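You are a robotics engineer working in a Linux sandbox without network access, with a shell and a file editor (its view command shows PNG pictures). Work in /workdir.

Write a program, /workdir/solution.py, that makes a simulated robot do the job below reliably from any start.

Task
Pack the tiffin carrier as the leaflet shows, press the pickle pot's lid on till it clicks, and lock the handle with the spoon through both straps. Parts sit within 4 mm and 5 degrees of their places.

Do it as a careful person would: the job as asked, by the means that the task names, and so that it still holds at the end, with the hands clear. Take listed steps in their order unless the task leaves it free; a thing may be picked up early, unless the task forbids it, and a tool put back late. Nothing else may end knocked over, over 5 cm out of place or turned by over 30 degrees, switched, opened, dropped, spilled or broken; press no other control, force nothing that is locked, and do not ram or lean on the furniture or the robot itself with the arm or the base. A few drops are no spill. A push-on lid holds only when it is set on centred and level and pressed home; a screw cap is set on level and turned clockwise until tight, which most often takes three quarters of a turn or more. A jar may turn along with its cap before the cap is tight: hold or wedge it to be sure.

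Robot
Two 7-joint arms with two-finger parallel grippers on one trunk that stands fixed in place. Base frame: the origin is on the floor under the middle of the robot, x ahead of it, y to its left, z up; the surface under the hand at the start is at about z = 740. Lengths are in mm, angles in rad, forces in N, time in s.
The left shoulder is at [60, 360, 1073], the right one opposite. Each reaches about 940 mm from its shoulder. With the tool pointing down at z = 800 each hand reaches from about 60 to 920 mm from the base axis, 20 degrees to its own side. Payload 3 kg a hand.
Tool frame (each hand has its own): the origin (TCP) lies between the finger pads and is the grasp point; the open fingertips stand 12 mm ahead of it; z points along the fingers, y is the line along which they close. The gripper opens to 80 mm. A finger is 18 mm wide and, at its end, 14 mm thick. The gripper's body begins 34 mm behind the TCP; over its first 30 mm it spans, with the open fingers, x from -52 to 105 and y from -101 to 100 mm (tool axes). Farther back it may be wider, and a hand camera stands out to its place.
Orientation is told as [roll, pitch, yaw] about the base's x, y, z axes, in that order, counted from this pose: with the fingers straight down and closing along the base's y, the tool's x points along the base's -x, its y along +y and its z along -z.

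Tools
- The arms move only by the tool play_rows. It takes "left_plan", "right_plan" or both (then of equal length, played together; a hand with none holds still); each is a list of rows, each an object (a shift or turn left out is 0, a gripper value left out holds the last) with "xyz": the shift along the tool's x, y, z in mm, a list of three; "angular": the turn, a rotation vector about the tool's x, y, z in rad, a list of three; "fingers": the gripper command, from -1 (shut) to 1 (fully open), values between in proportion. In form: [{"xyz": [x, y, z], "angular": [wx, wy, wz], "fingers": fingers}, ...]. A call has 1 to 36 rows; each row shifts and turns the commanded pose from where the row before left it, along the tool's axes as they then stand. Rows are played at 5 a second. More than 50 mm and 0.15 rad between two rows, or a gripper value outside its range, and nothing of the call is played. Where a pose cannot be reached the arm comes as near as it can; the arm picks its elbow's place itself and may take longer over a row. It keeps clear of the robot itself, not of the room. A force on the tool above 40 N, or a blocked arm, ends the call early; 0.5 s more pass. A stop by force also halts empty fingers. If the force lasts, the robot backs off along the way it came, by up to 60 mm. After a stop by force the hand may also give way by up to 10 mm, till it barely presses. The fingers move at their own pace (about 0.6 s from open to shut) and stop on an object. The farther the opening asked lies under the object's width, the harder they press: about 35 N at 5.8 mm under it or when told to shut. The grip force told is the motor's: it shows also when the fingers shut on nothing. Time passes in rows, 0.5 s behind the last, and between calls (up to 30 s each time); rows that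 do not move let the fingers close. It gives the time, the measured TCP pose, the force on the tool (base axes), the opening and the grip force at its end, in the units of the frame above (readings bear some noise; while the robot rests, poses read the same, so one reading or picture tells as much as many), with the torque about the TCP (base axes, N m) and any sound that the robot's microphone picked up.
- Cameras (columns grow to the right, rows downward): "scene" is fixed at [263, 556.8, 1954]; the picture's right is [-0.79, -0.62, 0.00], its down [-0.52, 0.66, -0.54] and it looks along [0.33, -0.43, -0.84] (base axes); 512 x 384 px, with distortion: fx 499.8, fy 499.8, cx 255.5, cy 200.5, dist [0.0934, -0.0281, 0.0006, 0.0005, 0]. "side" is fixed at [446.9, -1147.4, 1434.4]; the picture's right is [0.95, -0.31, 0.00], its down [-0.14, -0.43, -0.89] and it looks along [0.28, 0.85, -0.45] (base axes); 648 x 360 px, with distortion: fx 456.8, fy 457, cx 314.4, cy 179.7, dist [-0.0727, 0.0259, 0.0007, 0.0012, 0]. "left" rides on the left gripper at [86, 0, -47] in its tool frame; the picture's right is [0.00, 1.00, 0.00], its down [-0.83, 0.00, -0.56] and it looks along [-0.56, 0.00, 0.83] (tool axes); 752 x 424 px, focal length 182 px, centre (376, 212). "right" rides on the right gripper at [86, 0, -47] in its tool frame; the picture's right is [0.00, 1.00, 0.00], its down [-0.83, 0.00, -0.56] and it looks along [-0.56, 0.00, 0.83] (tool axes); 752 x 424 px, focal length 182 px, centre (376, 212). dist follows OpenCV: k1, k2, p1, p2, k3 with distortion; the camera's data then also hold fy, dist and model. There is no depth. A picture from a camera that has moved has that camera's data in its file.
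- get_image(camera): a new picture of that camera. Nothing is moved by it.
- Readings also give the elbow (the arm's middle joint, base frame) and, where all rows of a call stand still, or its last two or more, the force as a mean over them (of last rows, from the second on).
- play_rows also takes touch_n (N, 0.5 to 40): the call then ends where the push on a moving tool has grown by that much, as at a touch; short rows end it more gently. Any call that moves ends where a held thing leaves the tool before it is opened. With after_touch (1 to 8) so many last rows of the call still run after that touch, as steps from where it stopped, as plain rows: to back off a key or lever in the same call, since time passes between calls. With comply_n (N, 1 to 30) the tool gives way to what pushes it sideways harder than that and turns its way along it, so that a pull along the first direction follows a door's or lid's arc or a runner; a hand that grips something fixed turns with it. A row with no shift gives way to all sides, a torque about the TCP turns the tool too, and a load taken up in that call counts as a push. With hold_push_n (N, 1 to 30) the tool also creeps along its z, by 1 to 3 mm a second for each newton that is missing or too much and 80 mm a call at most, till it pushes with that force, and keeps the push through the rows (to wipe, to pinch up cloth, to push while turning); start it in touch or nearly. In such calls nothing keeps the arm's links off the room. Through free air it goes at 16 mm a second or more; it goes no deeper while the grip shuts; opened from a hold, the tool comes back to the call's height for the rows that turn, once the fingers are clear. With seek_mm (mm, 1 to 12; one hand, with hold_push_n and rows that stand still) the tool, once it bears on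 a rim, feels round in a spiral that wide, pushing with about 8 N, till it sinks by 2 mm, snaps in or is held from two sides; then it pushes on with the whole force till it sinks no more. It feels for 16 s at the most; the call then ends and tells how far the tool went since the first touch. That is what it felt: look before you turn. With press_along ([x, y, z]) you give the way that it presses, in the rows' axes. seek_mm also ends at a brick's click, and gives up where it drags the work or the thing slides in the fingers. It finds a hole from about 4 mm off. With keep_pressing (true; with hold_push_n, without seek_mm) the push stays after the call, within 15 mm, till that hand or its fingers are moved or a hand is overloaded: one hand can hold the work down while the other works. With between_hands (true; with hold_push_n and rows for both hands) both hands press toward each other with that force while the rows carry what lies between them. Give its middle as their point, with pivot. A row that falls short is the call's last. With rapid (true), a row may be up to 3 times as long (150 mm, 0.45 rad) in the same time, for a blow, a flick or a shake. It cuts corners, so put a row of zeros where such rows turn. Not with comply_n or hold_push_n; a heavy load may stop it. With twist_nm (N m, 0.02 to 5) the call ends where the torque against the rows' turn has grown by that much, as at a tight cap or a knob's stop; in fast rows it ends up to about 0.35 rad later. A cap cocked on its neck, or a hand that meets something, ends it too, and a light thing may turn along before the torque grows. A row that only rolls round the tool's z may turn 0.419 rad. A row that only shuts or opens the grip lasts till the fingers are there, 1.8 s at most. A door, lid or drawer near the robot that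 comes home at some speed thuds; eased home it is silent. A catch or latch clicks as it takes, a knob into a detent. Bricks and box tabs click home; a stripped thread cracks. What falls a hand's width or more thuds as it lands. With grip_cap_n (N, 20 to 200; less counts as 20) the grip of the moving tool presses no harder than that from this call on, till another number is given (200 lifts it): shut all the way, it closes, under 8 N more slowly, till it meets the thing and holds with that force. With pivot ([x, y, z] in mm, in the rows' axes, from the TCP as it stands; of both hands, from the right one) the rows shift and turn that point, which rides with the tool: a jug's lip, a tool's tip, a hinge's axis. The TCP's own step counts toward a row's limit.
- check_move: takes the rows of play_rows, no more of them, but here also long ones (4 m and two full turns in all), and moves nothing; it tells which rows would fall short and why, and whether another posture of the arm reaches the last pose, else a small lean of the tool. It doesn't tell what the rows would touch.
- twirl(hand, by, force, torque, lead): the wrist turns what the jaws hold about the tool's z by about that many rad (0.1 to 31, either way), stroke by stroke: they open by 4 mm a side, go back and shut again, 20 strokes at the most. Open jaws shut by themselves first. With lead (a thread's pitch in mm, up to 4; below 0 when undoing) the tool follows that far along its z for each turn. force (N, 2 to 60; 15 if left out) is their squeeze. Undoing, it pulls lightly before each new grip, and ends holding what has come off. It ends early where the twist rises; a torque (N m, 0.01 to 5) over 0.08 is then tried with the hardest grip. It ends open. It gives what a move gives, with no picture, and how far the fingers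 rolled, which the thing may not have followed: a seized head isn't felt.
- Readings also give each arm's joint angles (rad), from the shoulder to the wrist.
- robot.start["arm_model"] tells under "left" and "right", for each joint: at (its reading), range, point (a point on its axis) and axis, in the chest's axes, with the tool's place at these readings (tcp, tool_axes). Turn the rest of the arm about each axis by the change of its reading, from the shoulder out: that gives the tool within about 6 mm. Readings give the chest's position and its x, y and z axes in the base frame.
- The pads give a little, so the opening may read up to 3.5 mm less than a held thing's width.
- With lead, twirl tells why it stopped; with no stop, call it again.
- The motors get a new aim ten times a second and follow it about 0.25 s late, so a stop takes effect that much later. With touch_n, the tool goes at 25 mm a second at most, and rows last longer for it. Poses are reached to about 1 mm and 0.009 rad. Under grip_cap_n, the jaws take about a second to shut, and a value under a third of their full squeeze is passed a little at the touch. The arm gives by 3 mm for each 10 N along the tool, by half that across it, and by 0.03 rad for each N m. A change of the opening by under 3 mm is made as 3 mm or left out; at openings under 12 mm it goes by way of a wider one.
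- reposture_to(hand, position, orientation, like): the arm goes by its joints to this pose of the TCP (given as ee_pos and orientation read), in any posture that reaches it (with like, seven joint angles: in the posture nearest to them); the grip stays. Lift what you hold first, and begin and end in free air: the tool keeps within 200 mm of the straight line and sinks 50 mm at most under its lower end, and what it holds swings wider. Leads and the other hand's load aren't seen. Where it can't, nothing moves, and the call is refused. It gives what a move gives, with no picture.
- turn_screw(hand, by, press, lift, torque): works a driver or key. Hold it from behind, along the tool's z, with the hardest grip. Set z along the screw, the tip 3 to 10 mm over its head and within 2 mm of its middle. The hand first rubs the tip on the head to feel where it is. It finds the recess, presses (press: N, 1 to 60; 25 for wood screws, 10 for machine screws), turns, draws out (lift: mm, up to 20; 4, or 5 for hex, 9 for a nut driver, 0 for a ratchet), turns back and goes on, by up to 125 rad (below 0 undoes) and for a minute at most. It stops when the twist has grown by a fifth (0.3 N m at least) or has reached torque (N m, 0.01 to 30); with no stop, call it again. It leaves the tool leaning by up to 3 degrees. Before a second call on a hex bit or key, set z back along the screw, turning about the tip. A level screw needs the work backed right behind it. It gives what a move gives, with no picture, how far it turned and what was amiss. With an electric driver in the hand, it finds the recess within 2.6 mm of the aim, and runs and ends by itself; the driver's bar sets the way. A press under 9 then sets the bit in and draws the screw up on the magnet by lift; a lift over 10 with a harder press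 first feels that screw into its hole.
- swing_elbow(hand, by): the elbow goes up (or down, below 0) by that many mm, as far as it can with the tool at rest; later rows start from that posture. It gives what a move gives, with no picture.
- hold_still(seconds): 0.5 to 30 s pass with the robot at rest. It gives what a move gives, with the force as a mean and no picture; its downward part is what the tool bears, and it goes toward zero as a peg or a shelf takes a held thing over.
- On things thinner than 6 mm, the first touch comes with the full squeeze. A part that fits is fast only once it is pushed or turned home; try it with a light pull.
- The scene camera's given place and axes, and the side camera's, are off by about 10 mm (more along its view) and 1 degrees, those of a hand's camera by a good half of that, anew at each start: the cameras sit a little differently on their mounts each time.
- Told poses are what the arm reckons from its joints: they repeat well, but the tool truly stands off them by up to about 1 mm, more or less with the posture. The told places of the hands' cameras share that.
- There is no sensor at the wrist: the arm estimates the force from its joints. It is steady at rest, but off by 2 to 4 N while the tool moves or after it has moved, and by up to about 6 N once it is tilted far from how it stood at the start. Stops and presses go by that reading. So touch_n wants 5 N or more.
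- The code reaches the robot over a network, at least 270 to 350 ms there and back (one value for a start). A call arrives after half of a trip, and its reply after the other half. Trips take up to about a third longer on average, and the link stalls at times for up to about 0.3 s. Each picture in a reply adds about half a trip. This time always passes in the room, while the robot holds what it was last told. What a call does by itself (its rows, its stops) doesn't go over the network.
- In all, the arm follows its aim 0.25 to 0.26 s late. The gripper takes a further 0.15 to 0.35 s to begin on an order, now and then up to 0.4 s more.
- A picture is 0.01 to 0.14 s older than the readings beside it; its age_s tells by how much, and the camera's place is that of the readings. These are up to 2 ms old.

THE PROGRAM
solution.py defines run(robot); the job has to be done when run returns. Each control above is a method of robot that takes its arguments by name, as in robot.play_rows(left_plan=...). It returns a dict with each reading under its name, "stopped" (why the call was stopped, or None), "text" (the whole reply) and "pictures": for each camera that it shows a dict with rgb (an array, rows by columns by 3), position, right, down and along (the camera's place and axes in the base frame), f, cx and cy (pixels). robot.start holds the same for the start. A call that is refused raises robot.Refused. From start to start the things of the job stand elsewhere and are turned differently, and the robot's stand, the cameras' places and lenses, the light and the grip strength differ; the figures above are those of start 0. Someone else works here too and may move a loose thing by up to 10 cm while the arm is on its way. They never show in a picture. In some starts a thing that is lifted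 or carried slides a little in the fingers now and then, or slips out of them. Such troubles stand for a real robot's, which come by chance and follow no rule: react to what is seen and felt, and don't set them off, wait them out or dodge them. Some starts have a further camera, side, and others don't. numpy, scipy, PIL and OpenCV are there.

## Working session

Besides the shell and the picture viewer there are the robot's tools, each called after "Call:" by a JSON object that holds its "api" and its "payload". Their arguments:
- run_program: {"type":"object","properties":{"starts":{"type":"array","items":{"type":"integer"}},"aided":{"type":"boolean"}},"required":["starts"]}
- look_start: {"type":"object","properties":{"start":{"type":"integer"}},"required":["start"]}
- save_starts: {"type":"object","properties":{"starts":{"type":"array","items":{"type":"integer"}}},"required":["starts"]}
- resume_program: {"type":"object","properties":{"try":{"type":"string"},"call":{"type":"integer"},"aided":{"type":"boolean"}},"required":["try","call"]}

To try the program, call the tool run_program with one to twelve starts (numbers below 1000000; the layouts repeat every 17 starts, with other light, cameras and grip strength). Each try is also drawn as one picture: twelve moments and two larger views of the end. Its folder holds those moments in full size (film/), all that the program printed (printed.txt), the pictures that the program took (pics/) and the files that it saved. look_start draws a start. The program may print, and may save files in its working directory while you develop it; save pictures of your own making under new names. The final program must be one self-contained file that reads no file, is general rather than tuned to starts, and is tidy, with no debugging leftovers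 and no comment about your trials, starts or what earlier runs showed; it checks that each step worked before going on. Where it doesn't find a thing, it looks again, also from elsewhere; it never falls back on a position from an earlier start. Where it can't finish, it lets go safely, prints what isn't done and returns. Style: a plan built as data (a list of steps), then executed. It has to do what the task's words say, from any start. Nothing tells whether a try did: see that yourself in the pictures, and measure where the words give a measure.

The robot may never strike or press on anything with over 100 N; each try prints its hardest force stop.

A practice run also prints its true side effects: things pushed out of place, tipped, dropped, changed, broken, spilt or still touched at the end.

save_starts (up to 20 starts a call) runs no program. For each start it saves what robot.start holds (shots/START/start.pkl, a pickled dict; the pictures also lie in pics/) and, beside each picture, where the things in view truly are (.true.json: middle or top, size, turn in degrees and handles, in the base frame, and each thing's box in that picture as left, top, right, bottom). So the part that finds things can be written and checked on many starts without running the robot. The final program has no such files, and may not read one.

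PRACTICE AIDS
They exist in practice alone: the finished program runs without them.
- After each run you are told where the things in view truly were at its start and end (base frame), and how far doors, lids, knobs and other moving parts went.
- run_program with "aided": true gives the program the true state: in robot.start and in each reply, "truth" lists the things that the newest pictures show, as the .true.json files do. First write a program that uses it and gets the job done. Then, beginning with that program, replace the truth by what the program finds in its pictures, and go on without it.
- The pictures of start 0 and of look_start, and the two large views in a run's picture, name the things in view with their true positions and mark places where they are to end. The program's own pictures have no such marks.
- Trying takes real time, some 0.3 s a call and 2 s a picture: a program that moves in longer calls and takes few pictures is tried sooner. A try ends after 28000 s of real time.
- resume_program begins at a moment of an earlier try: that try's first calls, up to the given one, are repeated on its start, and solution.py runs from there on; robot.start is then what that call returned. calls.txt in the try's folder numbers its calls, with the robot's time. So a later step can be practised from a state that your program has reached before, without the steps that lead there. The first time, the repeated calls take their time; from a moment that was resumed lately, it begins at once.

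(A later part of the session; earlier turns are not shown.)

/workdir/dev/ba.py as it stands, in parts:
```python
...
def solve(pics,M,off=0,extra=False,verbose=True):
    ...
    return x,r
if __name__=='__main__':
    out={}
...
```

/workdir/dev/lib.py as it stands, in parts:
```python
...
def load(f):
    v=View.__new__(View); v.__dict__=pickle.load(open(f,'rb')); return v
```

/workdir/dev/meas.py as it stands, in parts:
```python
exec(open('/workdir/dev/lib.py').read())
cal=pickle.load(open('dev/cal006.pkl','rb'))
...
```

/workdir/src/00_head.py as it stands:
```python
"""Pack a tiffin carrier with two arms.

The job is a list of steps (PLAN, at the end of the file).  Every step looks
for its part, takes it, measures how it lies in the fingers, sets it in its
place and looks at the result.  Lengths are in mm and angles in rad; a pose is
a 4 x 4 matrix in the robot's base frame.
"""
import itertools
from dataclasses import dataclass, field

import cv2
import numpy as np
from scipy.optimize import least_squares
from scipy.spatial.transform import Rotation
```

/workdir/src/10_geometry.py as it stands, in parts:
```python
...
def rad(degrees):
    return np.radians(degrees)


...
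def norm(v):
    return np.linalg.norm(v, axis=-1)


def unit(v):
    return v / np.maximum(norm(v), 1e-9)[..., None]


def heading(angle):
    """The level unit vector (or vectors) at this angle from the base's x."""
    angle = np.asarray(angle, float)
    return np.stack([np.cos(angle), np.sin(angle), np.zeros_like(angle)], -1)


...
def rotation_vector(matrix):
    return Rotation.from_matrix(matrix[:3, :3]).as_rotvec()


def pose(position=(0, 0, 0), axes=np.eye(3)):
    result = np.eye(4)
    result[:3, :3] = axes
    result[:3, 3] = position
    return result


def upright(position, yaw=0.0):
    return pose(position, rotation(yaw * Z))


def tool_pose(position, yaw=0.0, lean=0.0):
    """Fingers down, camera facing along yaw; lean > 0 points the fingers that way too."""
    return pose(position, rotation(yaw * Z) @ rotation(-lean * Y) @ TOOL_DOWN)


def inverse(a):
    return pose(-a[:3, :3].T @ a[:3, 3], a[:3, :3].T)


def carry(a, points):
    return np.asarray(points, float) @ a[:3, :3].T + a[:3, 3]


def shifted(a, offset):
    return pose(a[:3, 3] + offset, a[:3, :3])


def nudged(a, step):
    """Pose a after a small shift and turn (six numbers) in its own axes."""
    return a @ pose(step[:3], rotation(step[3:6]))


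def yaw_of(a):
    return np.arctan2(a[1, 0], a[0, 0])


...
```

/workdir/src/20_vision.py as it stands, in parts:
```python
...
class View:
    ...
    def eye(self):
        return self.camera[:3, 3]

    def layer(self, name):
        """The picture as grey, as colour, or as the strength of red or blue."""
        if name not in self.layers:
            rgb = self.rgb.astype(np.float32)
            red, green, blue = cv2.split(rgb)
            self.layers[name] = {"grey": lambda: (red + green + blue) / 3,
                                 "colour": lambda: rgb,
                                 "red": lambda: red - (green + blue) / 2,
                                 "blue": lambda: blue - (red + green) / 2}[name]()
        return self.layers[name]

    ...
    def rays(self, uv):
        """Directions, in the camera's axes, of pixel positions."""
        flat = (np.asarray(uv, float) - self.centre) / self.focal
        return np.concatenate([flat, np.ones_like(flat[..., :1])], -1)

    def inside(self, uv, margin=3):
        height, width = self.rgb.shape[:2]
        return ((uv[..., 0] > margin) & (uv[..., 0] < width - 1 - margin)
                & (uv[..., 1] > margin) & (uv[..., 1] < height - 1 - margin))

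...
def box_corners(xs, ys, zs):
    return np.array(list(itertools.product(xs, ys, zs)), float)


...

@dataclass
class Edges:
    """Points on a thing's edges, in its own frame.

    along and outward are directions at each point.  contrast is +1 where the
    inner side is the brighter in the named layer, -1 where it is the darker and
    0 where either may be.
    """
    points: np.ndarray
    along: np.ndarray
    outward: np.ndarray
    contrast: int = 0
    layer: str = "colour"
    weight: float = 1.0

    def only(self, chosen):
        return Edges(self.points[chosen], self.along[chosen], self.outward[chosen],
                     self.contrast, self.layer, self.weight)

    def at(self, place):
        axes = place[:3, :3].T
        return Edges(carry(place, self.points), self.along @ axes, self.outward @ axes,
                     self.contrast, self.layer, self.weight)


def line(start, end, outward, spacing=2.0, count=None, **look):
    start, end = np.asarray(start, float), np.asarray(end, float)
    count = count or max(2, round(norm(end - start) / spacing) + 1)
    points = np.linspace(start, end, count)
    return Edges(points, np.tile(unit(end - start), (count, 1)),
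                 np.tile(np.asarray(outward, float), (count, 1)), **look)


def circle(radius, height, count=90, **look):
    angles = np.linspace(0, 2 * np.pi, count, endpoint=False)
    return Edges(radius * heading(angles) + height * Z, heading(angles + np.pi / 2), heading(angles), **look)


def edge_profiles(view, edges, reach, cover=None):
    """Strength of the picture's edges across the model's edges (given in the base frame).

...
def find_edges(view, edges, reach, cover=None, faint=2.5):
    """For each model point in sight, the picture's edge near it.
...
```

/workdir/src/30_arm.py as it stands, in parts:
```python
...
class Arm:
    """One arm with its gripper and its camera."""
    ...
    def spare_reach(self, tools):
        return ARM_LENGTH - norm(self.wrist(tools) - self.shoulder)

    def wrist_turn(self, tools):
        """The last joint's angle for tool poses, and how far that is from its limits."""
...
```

View /workdir/view/a.png

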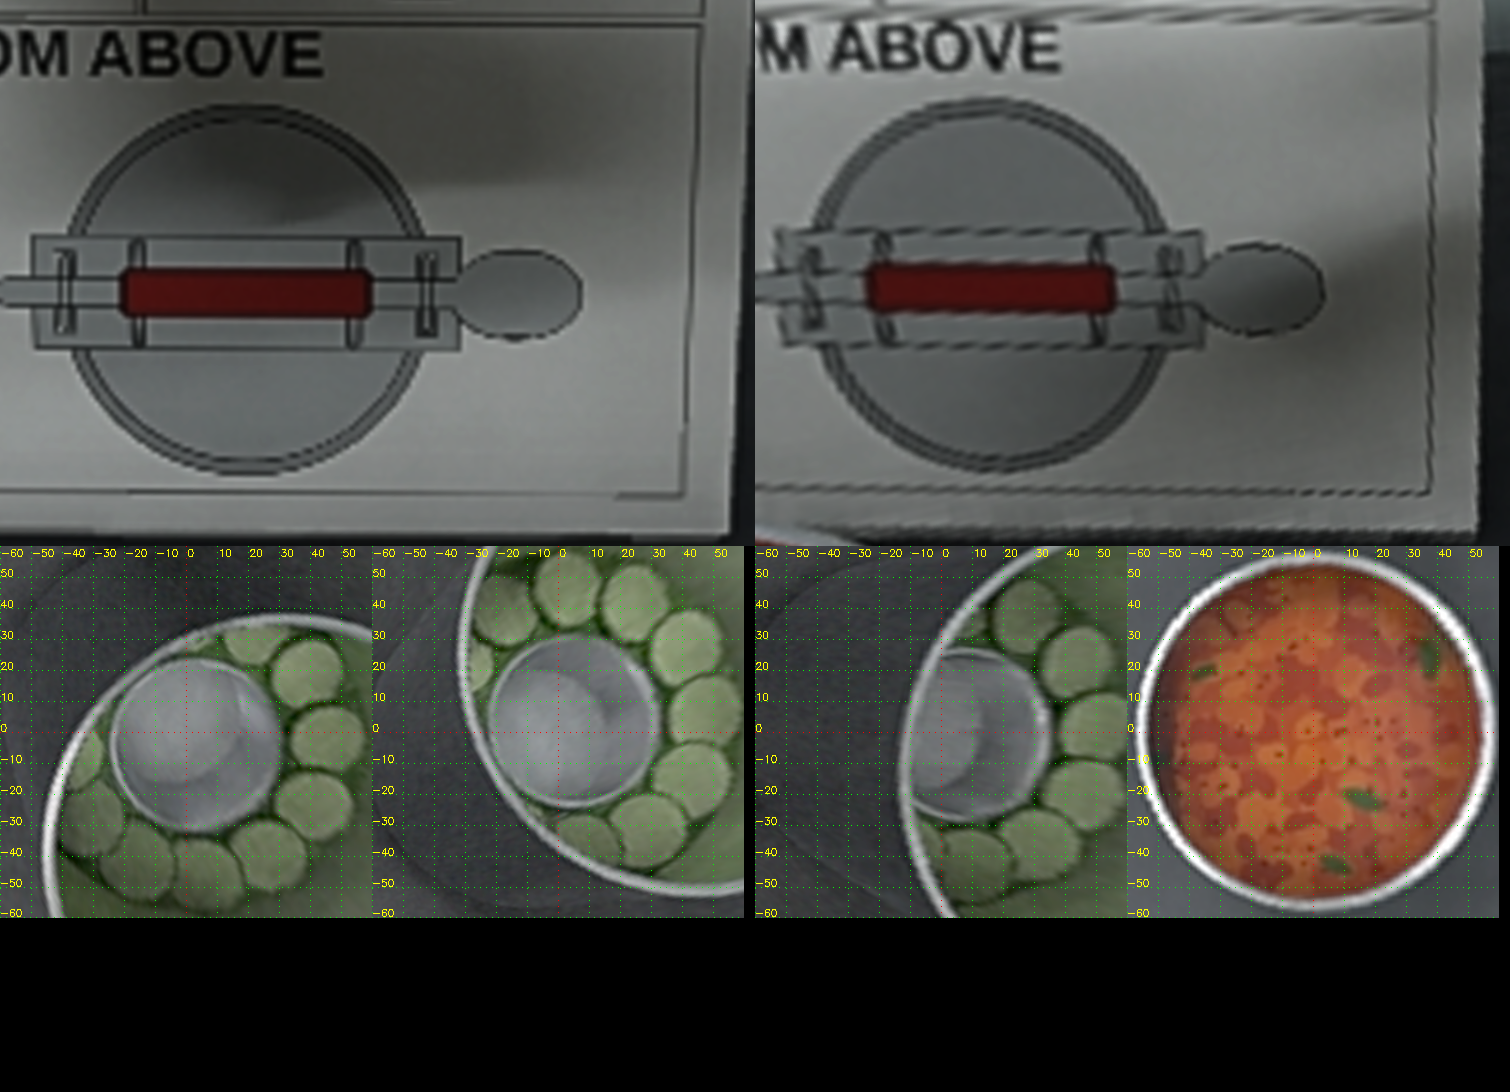

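```bash
cd /workdir; python3 - <<'E'
s=open('src/20_vision.py').read()
s=s.replace('''"""The picture as grey, as colour, or as the strength of red or blue."""''','''"""The picture as grey, as colour, or as the strength of white, red or blue."""''')
s=s.replace('''                                 "colour": lambda: rgb,
''','''                                 "colour": lambda: rgb,
                                 "white": lambda: rgb.min(2),
''')
s=s.replace('''    def layer(self, name):''','''    def from_tool(self):
        """The same view in the tool's frame, for things that ride in the hand."""
        other = copy.copy(self)
        other.tool, other.camera = np.eye(4), inverse(self.tool) @ self.camera
        return other

    def layer(self, name):''')
s+='''@dataclass
class Fit:
    """A fitted pose, the share of the model's visible edges that the pictures confirm, and their number."""
    place: np.ndarray
    share: float
    count: int


def fit_pose(outline, views, guess, play, reaches=(6, 3, 1.5, 1.5), solids=()):
    """Refine a thing's pose till its edges lie on those in the pictures.

    outline(eye) gives the thing's edges as seen from a point of its own frame.
    play is how far the pose may be off the guess: three shifts and three turns
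    in the thing's axes, 0 for what is known.  solids hide what is behind them.
    """
    free = np.flatnonzero(play)
    stiffness = np.diag(1 / np.square(np.asarray(play, float)[free]))
    covers = [view.cover(solids) for view in views]
    place, misses, trusts, weights = guess, np.zeros(0), np.zeros(0), np.zeros(0)
    for reach in reaches:
        hits = []
        for number, (view, cover) in enumerate(zip(views, covers)):
            for edges in outline(carry(inverse(place), view.eye)):
                seen, uv, normal, trust = find_edges(view, edges.at(place), reach, cover)
                hits.append((np.full(len(seen), number), edges.points[seen], view.rays(uv)[:, :2],
                             normal * view.focal, trust, np.full(len(seen), edges.weight)))
        numbers, points, aims, normals, trusts, weights = (np.concatenate(column) for column in zip(*hits))
        if len(points) < 8:
            return Fit(guess, 0.0, 0)
        for _ in range(5):
            to_camera = np.array([inverse(view.camera) @ place for view in views])[numbers]
            local = np.einsum("nij,nj->ni", to_camera[:, :3, :3], points) + to_camera[:, :3, 3]
            flat = local[:, :2] / local[:, 2:]
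            misses = np.sum((flat - aims) * normals, 1)
            slope = np.column_stack([normals, -np.sum(normals * flat, 1)]) / local[:, 2:]
            slope = np.einsum("ni,nij->nj", slope, to_camera[:, :3, :3])
            slope = np.hstack([slope, np.cross(points, slope)])[:, free]
            say = weights * trusts ** 2 / (1 + (misses / (0.3 * reach)) ** 2)
            off_guess = inverse(guess) @ place
            off_guess = np.r_[off_guess[:3, 3], rotation_vector(off_guess)][free]
            step = np.zeros(6)
            step[free] = -np.linalg.solve(slope.T @ (slope * say[:, None]) + stiffness,
                                          slope.T @ (say * misses) + stiffness @ off_guess)
            place = nudged(place, step)
    confirmed = (trusts > 0.35) & (np.abs(misses) < 0.8)
    return Fit(place, float(np.sum(weights * confirmed) / weights.sum()), int(confirmed.sum()))


'''
open('src/20_vision.py','w').write(s)
h=open('src/00_head.py').read().replace('import itertools','import copy\nimport itertools')
open('src/00_head.py','w').write(h)
E
cat > src/40_parts.py <<'E'
# ---------------------------------------------------------------- the parts
# A part's own frame has its origin under its middle and z up.  The frame's
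# straps, the handle's plate and the spoon's stem lie along x.

TIN_RADIUS, TIN_HEIGHT = 57.5, 52.0
STRAP_AT, STRAP_TOP = 60.5, 195.0
SLOT_LOW, SLOT_HIGH = 174.0, 181.5
BOWL_AT, SPOON_TIP = 78.0, -100.0
STEEL = dict(contrast=1, layer="white")


def facing(edges, eye, low=-1.0, high=1.0):
    """The part of a circle whose outward side is turned so far toward the eye."""
    toward = np.sum(edges.outward * unit((eye - edges.points) * (1, 1, 0)), 1)
    return edges.only((toward >= low) & (toward <= high))


def rod_outline(start, end, radius, eye, **look):
    start, end = np.asarray(start, float), np.asarray(end, float)
    axis = unit(end - start)
    to_eye = eye - start - axis * np.dot(eye - start, axis)
    near = min(radius / max(norm(to_eye), 1e-6), 0.99)
    across = np.cross(axis, unit(to_eye)) * np.sqrt(1 - near ** 2)
    sides = [near * unit(to_eye) + sign * across for sign in (-1, 1)]
    return [line(start + radius * side, end + radius * side, side, **look) for side in sides]


def not_behind(edges, eye, inside):
    """The points whose line of sight doesn't pass through the space that inside() tells."""
    depth = np.arange(3.0, 150.0, 3.0)[None, :, None]
    sight = edges.points[:, None] + depth * unit(eye - edges.points)[:, None]
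    return edges.only(~inside(sight).any(1))


def in_drum(radius, low, high):
    return lambda p: (norm(p[..., :2]) < radius) & (p[..., 2] > low) & (p[..., 2] < high)


def tin_outline(eye):
    return [circle(TIN_RADIUS, 50.9, **STEEL), circle(54.7, 50.5, contrast=-1, layer="white")]


def lid_outline(eye):
    dark = dict(contrast=-1, layer="white")
    rim = not_behind(circle(TIN_RADIUS, 8.3, **STEEL), eye, in_drum(15, 10, 29))
    return [rim, facing(circle(13.6, 26.8, 40, **dark), eye, high=-0.1)]


def pot_outline(eye):
    return [facing(circle(20.2, 27.8, 60, **STEEL), eye, high=-0.5),
            circle(18.3, 27.8, 60, contrast=-1, layer="white"),
            facing(circle(22.0, 0.5, 60, weight=0.5, **STEEL), eye, low=0.3)]


def pot_lid_outline(eye):
    blue = dict(contrast=1, layer="blue")
    return [facing(circle(23.8, 10.8, 72, **blue), eye, high=0.0),
            facing(circle(24.0, 0.3, 72, **blue), eye, low=0.15)]


def handle_outline(eye):
    top, edges = 3.4, []
    for sign in (-1, 1):
        edges += [line((-69, sign * 19, top), (69, sign * 19, top), sign * Y, 3, **STEEL),
                  line((sign * 71, -17, top), (sign * 71, 17, top), sign * X, **STEEL)]
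        if sign * eye[0] > 57.3:
            edges.append(line((sign * 64, -11, top), (sign * 64, 11, top), -sign * X, **STEEL))
        if sign * eye[0] < 64:
            edges.append(line((sign * 57.3, -11, top), (sign * 57.3, 11, top), sign * X, **STEEL))

    def in_grip(p):
        return (np.abs(p[..., 0]) < 46) & (np.hypot(p[..., 1], p[..., 2] - 42) < 10)

    return ([not_behind(part, eye, in_grip) for part in edges]
            + rod_outline((-39, 0, 42), (39, 0, 42), 7.8, eye, contrast=1, layer="red"))


def spoon_outline(eye):
    """The spoon's origin lies on the upper face of its stem."""
    angles = np.linspace(-2.6, 2.6, 44)
    bowl = Edges((22.1, 15, 0) * heading(angles) + (BOWL_AT, 0, 0.4),
                 unit((22.1, 15, 0) * heading(angles + np.pi / 2)), heading(angles), **STEEL)
    edges = [bowl, line((SPOON_TIP, -1, 0), (SPOON_TIP, 1, 0), -X, 1, weight=2, **STEEL)]
    for sign in (-1, 1):
        edges += [line((-88, sign * 5, 0), (53, sign * 5, 0), sign * Y, 3, **STEEL),
                  line((-99, sign * 2, 0), (-91, sign * 4.7, 0), sign * Y, 1.5, **STEEL)]
    return edges


def strap_outline(eye, sign, low):
    """Outline of one strap from this height up, and of its slot."""
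    corners = [(-11.8, low), (-11.8, 185), (-4.5, STRAP_TOP), (4.5, STRAP_TOP), (11.8, 185), (11.8, low)]
    front = 1.5 * np.sign(eye[0] - sign * STRAP_AT)
    edges = []
    for a, b in zip(corners, corners[1:]):
        a, b = np.array([sign * STRAP_AT, *a]), np.array([sign * STRAP_AT, *b])
        along = unit(b - a)
        outward = np.cross(X, along)
        face = -front if np.dot(outward, eye - a) > 0 else front
        edges.append(line(a + along + face * X, b - along + face * X, outward + face * X / 3,
                          3 if norm(b - a) > 30 else 1.5))
    return edges


def frame_outline(eye, filled=0.0, low=14.0):
    """Edges of the frame, filled with tins up to a height; the straps from low upward."""
    edges = [facing(circle(61.7, 4.3, 120, **STEEL), eye, low=0.05)]
    edges[0] = edges[0].only(np.abs(edges[0].points[:, 1]) > 14)
    for sign in (-1, 1):
        edges += strap_outline(eye, sign, low)
    return [not_behind(part, eye, in_drum(TIN_RADIUS + 0.5, 8, filled)) for part in edges]


@dataclass
class Solid:
    """A column with a rounded, oblong footprint.  slope cuts it off along a plane that rises toward its y."""
    place: np.ndarray
    half: tuple
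    rounding: float
    top: float
    slope: float = 0.0

    def at(self, place):
        return Solid(place @ self.place, self.half, self.rounding, self.top, self.slope)

    def distance(self, points):
        local = carry(inverse(self.place), points)
        beside = np.abs(local[..., :2]) - self.half
        beside = norm(np.maximum(beside, 0)) + np.minimum(beside.max(-1), 0) - self.rounding
        above = local[..., 2] - self.top
        distance = np.hypot(np.maximum(beside, 0), np.maximum(above, 0)) + np.minimum(np.maximum(beside, above), 0)
        if self.slope:
            distance = np.maximum(distance, local[..., 2] * np.cos(self.slope)
                                  - (local[..., 1] + self.half[1]) * np.sin(self.slope))
        return distance

    def underside(self):
        """Points spread over the footprint."""
        reach = np.add(self.half, self.rounding)
        grid = box_corners(*(np.linspace(-r, r, int(r / 9) + 2) for r in reach), (0,))
        over = np.maximum(np.abs(grid[:, :2]) - self.half, 0)
        grid[:, :2] -= np.sign(grid[:, :2]) * unit(over) * np.maximum(norm(over) - self.rounding, 0)[:, None]
        return carry(self.place, grid)


def column(radius, top, half=(0, 0), at=(0, 0, 0)):
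    return Solid(pose(at), half, radius, top)


@dataclass
class Hold:
    """A way to hold a part: the tool's pose in the part's frame and what speaks against it."""
    grip: np.ndarray
    cost: float = 0.0


def holds(point, yaws, leans, best_lean=0):
    return [Hold(tool_pose(point, rad(yaw), rad(lean)), 0.7 * ((lean - best_lean) / 15) ** 2)
            for yaw in yaws for lean in leans]


@dataclass
class Part:
    name: str
    outline: callable
    solids: list
    holds: list
    width: float            # between the fingers
    gape: float             # opening of the fingers round it
    turns: int              # in how many turns about z it looks the same
    seat: np.ndarray = None     # its place in the frame
    lies_at: float = 0.0        # height of its origin over the table


ROUND = 36
LEANS = (0, 12, -12, 24, -24, 36, -36)


def tin(name, seat):
    return Part(name, tin_outline, [column(TIN_RADIUS, TIN_HEIGHT)], holds((0, 56, 46), (0, 180), LEANS),
                2, 26, ROUND, pose(seat * Z))


FRAME = Part("frame", frame_outline,
             [column(62, 10)] + [column(0, STRAP_TOP, (1.5, 12), (x, 0, 0)) for x in (-STRAP_AT, STRAP_AT)],
             holds((STRAP_AT, 0, 175), (90, -90), LEANS), 3, 30, 2)
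RICE, CURRY, SALAD = tin("rice tin", 4), tin("curry tin", 50), tin("salad tin", 96)
POT = Part("pickle pot", pot_outline, [column(22, 28)], holds((0, 0, 31), (0,), LEANS),
           40, 52, ROUND, pose(99 * Z))
POT_LID = Part("pot lid", pot_lid_outline, [column(24, 11)], holds((0, 0, 12.5), (0,), LEANS),
               48, 60, ROUND, pose(118 * Z))
LID = Part("tiffin lid", lid_outline, [column(TIN_RADIUS, 12), column(14, 28)], holds((0, 0, 25), (0,), LEANS),
           27, 46, ROUND, pose(142 * Z))
HANDLE = Part("handle", handle_outline, [column(0, 4, (71, 19)), column(8, 50, (36, 9))],
              holds((0, 0, 43), (0,), LEANS), 16, 36, 2, pose(170 * Z))
SPOON = Part("spoon", spoon_outline, [column(5, 1, (95, 0)), column(15, 1, (7, 0), (BOWL_AT, 0, 0))],
             holds((BOWL_AT, 0, 0), (180,), (15, 22), 15), 30, 46, 1, pose((12, 0, 177)), 20.5)
CONTENTS = [RICE, CURRY, SALAD, POT, POT_LID, LID, HANDLE, SPOON]


E
cat > src/50_planning.py <<'E'
# ---------------------------------------------------------------- room for the hands

def balls(radius, xs, ys, zs):
    centres = box_corners(xs, ys, zs)
    return np.column_stack([centres, np.full(len(centres), radius)])


HAND = np.vstack([balls(12, (-10, 10), np.linspace(-91, 91, 11), (-46, -70)),
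                  balls(16, (-12, 12), np.linspace(-87, 87, 8), (-94,)),
                  balls(10, (-46,), (-8, 8), (-51, -68)),
                  balls(20, (92,), (0,), (-60,)), balls(9, (66,), (0,), (-72,)), balls(9, (46,), (0,), (-81,)),
                  balls(48, (0,), (0,), (-150, -200)), balls(25, (0,), (-68, 68), (-132,))])


def finger_balls(opening):
    half = opening / 2
    return np.vstack([balls(7, (-3, 3), (-half - y, half + y), (z,)) for y, z in ((7.3, 3.5), (11, -8), (19, -22))])


def placed(shape, tools):
    """Balls of a shape in the tool's frame, for an array of tool poses."""
    centres = np.einsum("nij,kj->nki", tools[:, :3, :3], shape[:, :3]) + tools[:, None, :3, 3]
    return centres, shape[:, 3]


def arm_balls(arm, tools):
    """Balls that cover hand, wrist and forearm."""
    centres, radii = placed(HAND, tools)
    wrist = arm.wrist(tools)
    forearm = wrist[:, None] + np.array([0, 80, 160, 240])[:, None] * unit(arm.shoulder - wrist)[:, None]
    return np.concatenate([centres, forearm], 1), np.r_[radii, 68, 60, 55, 55]


def clearance(centres, radii, solids, table=None):
    """For each pose, the least distance of its balls from the solids (and the table)."""
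    least = np.full(len(centres), 200.0)
    if table is not None:
        least = np.minimum(least, (centres[..., 2] - radii - table).min(1))
    for solid in solids:
        least = np.minimum(least, (solid.distance(centres) - radii).min(1))
    return least


def shortfall(margin, least, ample):
    """No cost with an ample margin, more the smaller it is, and no way under the least."""
    return np.where(margin < least, np.inf, 8 * (np.maximum(ample - margin, 0) / (ample - least)) ** 2)


def within_reach(arm, tool, spare=8.0):
    """The pose, drawn toward the shoulder as far as it must be."""
    for _ in range(2):
        lack = max(spare - arm.spare_reach(tool), 0)
        tool = shifted(tool, lack * unit((arm.shoulder - arm.wrist(tool)) * (1, 1, 0)))
    return tool


def turned_copies(place, turns):
    return np.array([place @ upright((0, 0, 0), 2 * np.pi * k / turns) for k in range(turns)])


def best_stance(arm, grip, places, opening, around, under, table, rise):
    """Of a part's equivalent poses, the one in which the arm holds it best, and the cost.

    The fingers may touch the solids under the part, but not those around it.
    The arm must also reach the pose that lies rise higher.
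    """
    tools = places @ grip
    raised = tools.copy()
    raised[:, 2, 3] += rise
    cost = (shortfall(np.minimum(arm.spare_reach(tools), arm.spare_reach(raised)), 8, 45)
            + shortfall(arm.wrist_turn(tools)[1], 0.3, 0.7) + 0.1 * arm.wrist_turn(tools)[0] ** 2)
    able = np.isfinite(cost)
    if able.any():
        room = np.minimum(clearance(*arm_balls(arm, tools[able]), around + under, table),
                          clearance(*placed(finger_balls(opening), tools[able]), around))
        cost[able] += shortfall(room, 4, 22)
    best = cost.argmin()
    return places[best], cost[best]


@dataclass
class Transfer:
    """How an arm takes a part from one pose to another."""
    arm: Arm
    grip: np.ndarray
    source: np.ndarray
    target: np.ndarray
    cost: float


@dataclass
class Layout:
    """Where things are: the parts by name, the names of those in the frame, and what only stands in the way."""
    table: float
    places: dict
    packed: list = field(default_factory=list)
    fixtures: list = field(default_factory=list)
    worktop: np.ndarray = None

    def changed(self, part, place, packed=False):
        return Layout(self.table, {**self.places, part.name: place}, self.packed + [part.name] * packed,
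                      self.fixtures, self.worktop)

    def solids(self, *but):
        names = [part.name for part in but]
        return self.fixtures + [solid.at(self.places[part.name]) for part in [FRAME] + CONTENTS
                                if part.name in self.places and part.name not in names for solid in part.solids]

    def seat(self, part):
        return self.places[FRAME.name] @ part.seat

    def stack(self):
        return [part for part in CONTENTS if part.name in self.packed and part.turns == ROUND]

    def stance(self, arm, part, grip, place, turns, rise):
        """The best way for the arm to hold the part at a place."""
        in_frame = norm((place - self.places[FRAME.name])[:2, 3]) < 20 and part is not FRAME
        below = self.stack() if in_frame else []
        under = [solid.at(self.places[other.name]) for other in below if other is not part for solid in other.solids]
        under += [solid.at(place) for solid in part.solids]
        if in_frame and part is not SPOON:
            rise = self.table + STRAP_TOP + 12 - place[2, 3]
        places = turned_copies(place, turns)
        if part is SPOON and in_frame:
            places = turned_copies(self.places[FRAME.name], 2) @ part.seat
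        return best_stance(arm, grip, places, part.gape, self.solids(part, *below), under, self.table, rise)

    def transfer(self, arms, part, target, turns=None):
        """The best way to bring a part straight to a target, or None."""
        best = None
        for hold, arm in itertools.product(sorted(part.holds, key=lambda hold: hold.cost), arms):
            limit = best.cost if best else np.inf
            if hold.cost >= limit:
                break
            source, cost = self.stance(arm, part, hold.grip, self.places[part.name], part.turns, 30)
            if hold.cost + cost < limit:
                end, more = self.stance(arm, part, hold.grip, target, turns or part.turns, 30)
                if hold.cost + cost + more < limit:
                    best = Transfer(arm, hold.grip, source, end, hold.cost + cost + more)
        return best

    def free_spots(self, part, margin, step=20):
        """Points of the worktop where the part would stand that far from everything else."""
        radius = max(norm(solid.underside()[:, :2]).max() for solid in part.solids)
        (x0, y0), (x1, y1) = self.worktop.min(0), self.worktop.max(0)
        spots = box_corners(np.arange(x0, x1, step), np.arange(y0, y1, step), (self.table,))
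        spots = spots[[cv2.pointPolygonTest(self.worktop, (x, y), True) > radius for x, y, _ in spots]]
        room = clearance(spots[:, None], radius, self.solids(part))
        return spots[room > margin], room[room > margin]

    def relay(self, arms, part):
        """A transfer to a free spot from which the part can then be packed, or None."""
        spots, room = self.free_spots(part, 25, 40)
        here, frame = self.places[part.name][:3, 3], self.places[FRAME.name][:3, 3]
        packer = min(arms, key=lambda arm: norm(arm.shoulder - frame))
        taker = min(arms, key=lambda arm: norm(arm.shoulder - here))
        promise = (sum(np.maximum(norm((spots - arm.shoulder)[:, :2]) - 700, 0) for arm in (packer, taker))
                   + np.maximum(60 - room, 0) + np.maximum(220 - norm(spots - frame), 0) + 0.1 * norm(spots - here))
        best = None
        for spot in spots[np.argsort(promise)[:6]]:
            for yaw in (0,) if part.turns == ROUND else (0, np.pi / 2):
                place = upright(spot, yaw)
                first = self.transfer(arms, part, place)
                second = first and self.changed(part, place).transfer(arms, part, self.seat(part))
                if second and (best is None or first.cost + second.cost + RELAY_COST < best.cost):
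                    best, first.cost = first, first.cost + second.cost + RELAY_COST
        return best

    def next_transfer(self, arms, part):
        """The next move toward packing a part, and whether it ends in the frame."""
        direct = self.transfer(arms, part, self.seat(part))
        if part is SPOON or (direct and direct.cost < RELAY_COST + 2):
            return direct, True
        relay = self.relay(arms, part)
        return (relay, False) if relay and (not direct or relay.cost < direct.cost) else (direct, True)

    def packing_cost(self, arms, limit=np.inf):
        """How awkward it is to pack what is left, with the frame where it stands."""
        layout, total = self, 0.0
        for part in CONTENTS:
            if part.name not in self.packed and total < limit:
                direct = layout.transfer(arms, part, layout.seat(part))
                if part is SPOON:
                    total += 2 * direct.cost if direct else 1000
                else:
                    total += min(direct.cost if direct else np.inf, RELAY_COST + 4 + layout.awkwardness(arms, part))
                layout = layout.changed(part, layout.seat(part), packed=True)
        return total

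    def awkwardness(self, arms, part):
        """The cost of taking a part up and of packing it, each in its own best way."""
        return sum(min(300, *(hold.cost + self.stance(arm, part, hold.grip, place, part.turns, 30)[1]
                              for hold in part.holds for arm in arms))
                   for place in (self.places[part.name], self.seat(part)))

    def frame_move(self, arms):
        """The transfer that brings the frame to where packing is easiest, or None if it may stay."""
        spots, room = self.free_spots(FRAME, 14, 10)
        bowl = carry(self.places[SPOON.name], BOWL_AT * X)
        across = self.places[SPOON.name][:3, 1]
        beside_bowl = spots - bowl - np.clip((spots - bowl) @ across, -90, 90)[:, None] * across
        far = np.sort([norm((spots - arm.shoulder)[:, :2]) for arm in arms], 0)
        promise = (np.maximum(far[0] - 720, 0) + 0.5 * np.clip(far[1] - 740, 0, 120) + np.maximum(45 - room, 0)
                   + 3 * np.maximum(112 - norm(beside_bowl[:, :2]), 0)
                   + 0.05 * norm(spots - self.places[FRAME.name][:3, 3]))
        best, limit = None, self.packing_cost(arms) - RELAY_COST / 2
        for _ in range(min(7, len(spots))):
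            spot = spots[promise.argmin()]
            promise = promise + 1000 * (norm(spots - spot) < 28)
            for yaw in rad(np.array([90, 70, 110])):
                move = self.transfer(arms, FRAME, upright(spot, yaw))
                if move:
                    cost = move.cost + self.changed(FRAME, move.target).packing_cost(arms, limit - move.cost)
                    if cost < limit:
                        best, limit = move, cost
        return best


RELAY_COST = 10.0


E
cat > dev/plan_test.py <<'E'
exec(open('/workdir/dev/lib.py').read())
NAMES={'tiffin frame':FRAME,'chicken rice tin':RICE,'curry tin':CURRY,'salad tin':SALAD,'pickle pot':POT,'pickle pot lid':POT_LID,'tiffin lid':LID,'tiffin handle':HANDLE,'tiffin spoon':SPOON}
class Fake:
    def __init__(s,n): s.start=pickle.load(open(f'shots/{n}/start.pkl','rb'))
def truth(n):
    T={}
    for f in glob.glob(f'shots/{n}/pics/*.true.json'):
        for t in json.load(open(f))['things']: T[t['name']]=t
    return T
def layout_of(T):
    places={p.name:upright((*T[n]['centre'][:2],740+p.lies_at),rad(T[n]['yaw'])) for n,p in NAMES.items()}
    r=T['spoon rest']; L=Layout(740.,places,[],[Solid(upright((*r['centre'][:2],740),rad(r['yaw'])),(60,16),0,18)])
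    L.worktop=cv2.convexHull(np.vstack([s.underside() for s in L.solids()])[:,:2].astype(np.float32))[:,0]
    return L
if __name__=='__main__':
  for n in range(17):
    rb=Fake(n); arms=[Arm(rb,'left'),Arm(rb,'right')]; L=layout_of(truth(n)); t=time.time()
    m=L.frame_move(arms); t=time.time()-t
    f=L.places['frame']; s=f'{n} {t:.0f}s frame {f[0,3]:.0f},{f[1,3]:.0f}'
    lean=lambda g:round(np.degrees(np.arcsin(g[2,0])))
    if m: L=L.changed(FRAME,m.target); f=m.target; s+=f' -> {f[0,3]:.0f},{f[1,3]:.0f},{np.degrees(yaw_of(f))%180:.0f} {m.arm.name[0]}{lean(m.grip)} {m.cost:.0f}'
    for p in CONTENTS:
        for k in range(2):
            tr,d=L.next_transfer(arms,p)
            if not tr: s+=f' | {p.name} NONE'; break
            s+=f' | {p.name.split()[0] if p is not POT_LID else "plid"} {tr.arm.name[0]}{lean(tr.grip)} {tr.cost:.0f}'+('' if d else ' relay')
            if d: break
            L=L.changed(p,tr.target)
        L=L.changed(p,L.seat(p),True)
    print(s,flush=True)
E
OMP_NUM_THREADS=1 python3 dev/plan_test.py
```

```text
0 21s frame 831,-1 -> 734,41,70 l-24 7 | rice r0 0 | curry r0 0 | salad l0 0 | pickle l0 3 | plid l0 3 | tiffin r-12 0 | handle r-12 1 | spoon r-15 5
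1 23s frame 814,30 -> 725,85,70 l-12 5 | rice l0 0 | curry r0 1 | salad l0 0 | pickle l0 3 | plid l0 3 | tiffin l0 0 | handle r-12 2 | spoon r-15 5
2 22s frame 802,-85 -> 766,-187,70 r-12 5 | rice l0 13 relay | rice r0 3 | curry r0 0 | salad r0 0 | pickle l0 13 relay | pickle r0 3 | plid l0 13 relay | plid r0 3 | tiffin r0 0 | handle r0 0 | spoon r-15 5
3 22s frame 751,225 -> 727,217,70 l0 3 | rice l0 0 | curry l-12 9 | salad l0 0 | pickle l0 3 | plid l0 3 | tiffin l0 0 | handle r0 10 relay | handle l0 0 | spoon r-15 5
4 21s frame 772,64 -> 675,155,90 l0 3 | rice l0 0 | curry r0 0 | salad l0 0 | pickle l-12 5 | plid l0 3 | tiffin l0 0 | handle r-24 3 | spoon r-15 5
5 22s frame 775,-163 -> 735,-90,110 r0 3 | rice r0 0 | curry r0 0 | salad l-12 1 | pickle r0 3 | plid l-12 5 | tiffin r0 0 | handle r0 0 | spoon r-15 5
6 24s frame 813,85 -> 744,33,70 l-12 5 | rice l0 0 | curry r0 0 | salad l0 0 | pickle l0 3 | plid l0 3 | tiffin r-12 0 | handle r-12 1 | spoon r-15 5
7 27s frame 730,1 -> 677,35,70 l0 3 | rice l0 0 | curry r0 0 | salad l-24 10 | pickle l-12 5 | plid l0 3 | tiffin r0 0 | handle r0 0 | spoon r-15 5
8 24s frame 809,120 -> 649,84,70 l0 3 | rice l0 0 | curry r-36 20 relay | curry r0 0 | salad l-36 18 | pickle l0 3 | plid l0 3 | tiffin r0 0 | handle r0 0 | spoon r-15 5
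9 26s frame 749,50 | rice l0 0 | curry r0 1 | salad l0 0 | pickle l0 3 | plid l0 3 | tiffin l-12 1 | handle r-12 2 | spoon r-15 5
10 26s frame 756,14 -> 792,-53,70 r0 4 | rice l0 7 | curry r0 0 | salad l-12 3 | pickle r-12 9 | plid l0 15 relay | plid r-12 5 | tiffin r-12 0 | handle r-12 1 | spoon r-15 7
11 26s frame 819,104 -> 728,14,70 l0 5 | rice l0 0 | curry r0 0 | salad l0 0 | pickle l0 3 | plid l0 3 | tiffin l0 0 | handle r-12 1 | spoon r-15 5
12 26s frame 787,135 -> 702,21,70 l0 3 | rice l0 0 | curry r0 1 | salad l-24 6 | pickle l0 4 | plid l0 3 | tiffin r0 0 | handle r0 0 | spoon r-15 5
13 25s frame 764,-53 -> 725,-367,70 r0 3 | rice r0 0 | curry r0 0 | salad l0 10 relay | salad r0 0 | pickle r0 3 | plid l0 13 relay | plid r0 3 | tiffin r0 0 | handle r-24 6 | spoon r-15 5
14 24s frame 821,43 -> 696,-10,70 l-24 7 | rice r0 0 | curry r0 0 | salad l0 0 | pickle l0 3 | plid l0 3 | tiffin r0 0 | handle r0 0 | spoon r-15 5
15 22s frame 821,177 -> 723,165,70 l0 3 | rice l0 0 | curry l0 1 | salad l0 0 | pickle l0 3 | plid l0 3 | tiffin l0 0 | handle r-24 5 | spoon r-15 5
16 26s frame 725,10 | rice l0 0 | curry r0 0 | salad l0 0 | pickle l0 3 | plid l-12 5 | tiffin r0 0 | handle r-12 1 | spoon r-15 5
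```

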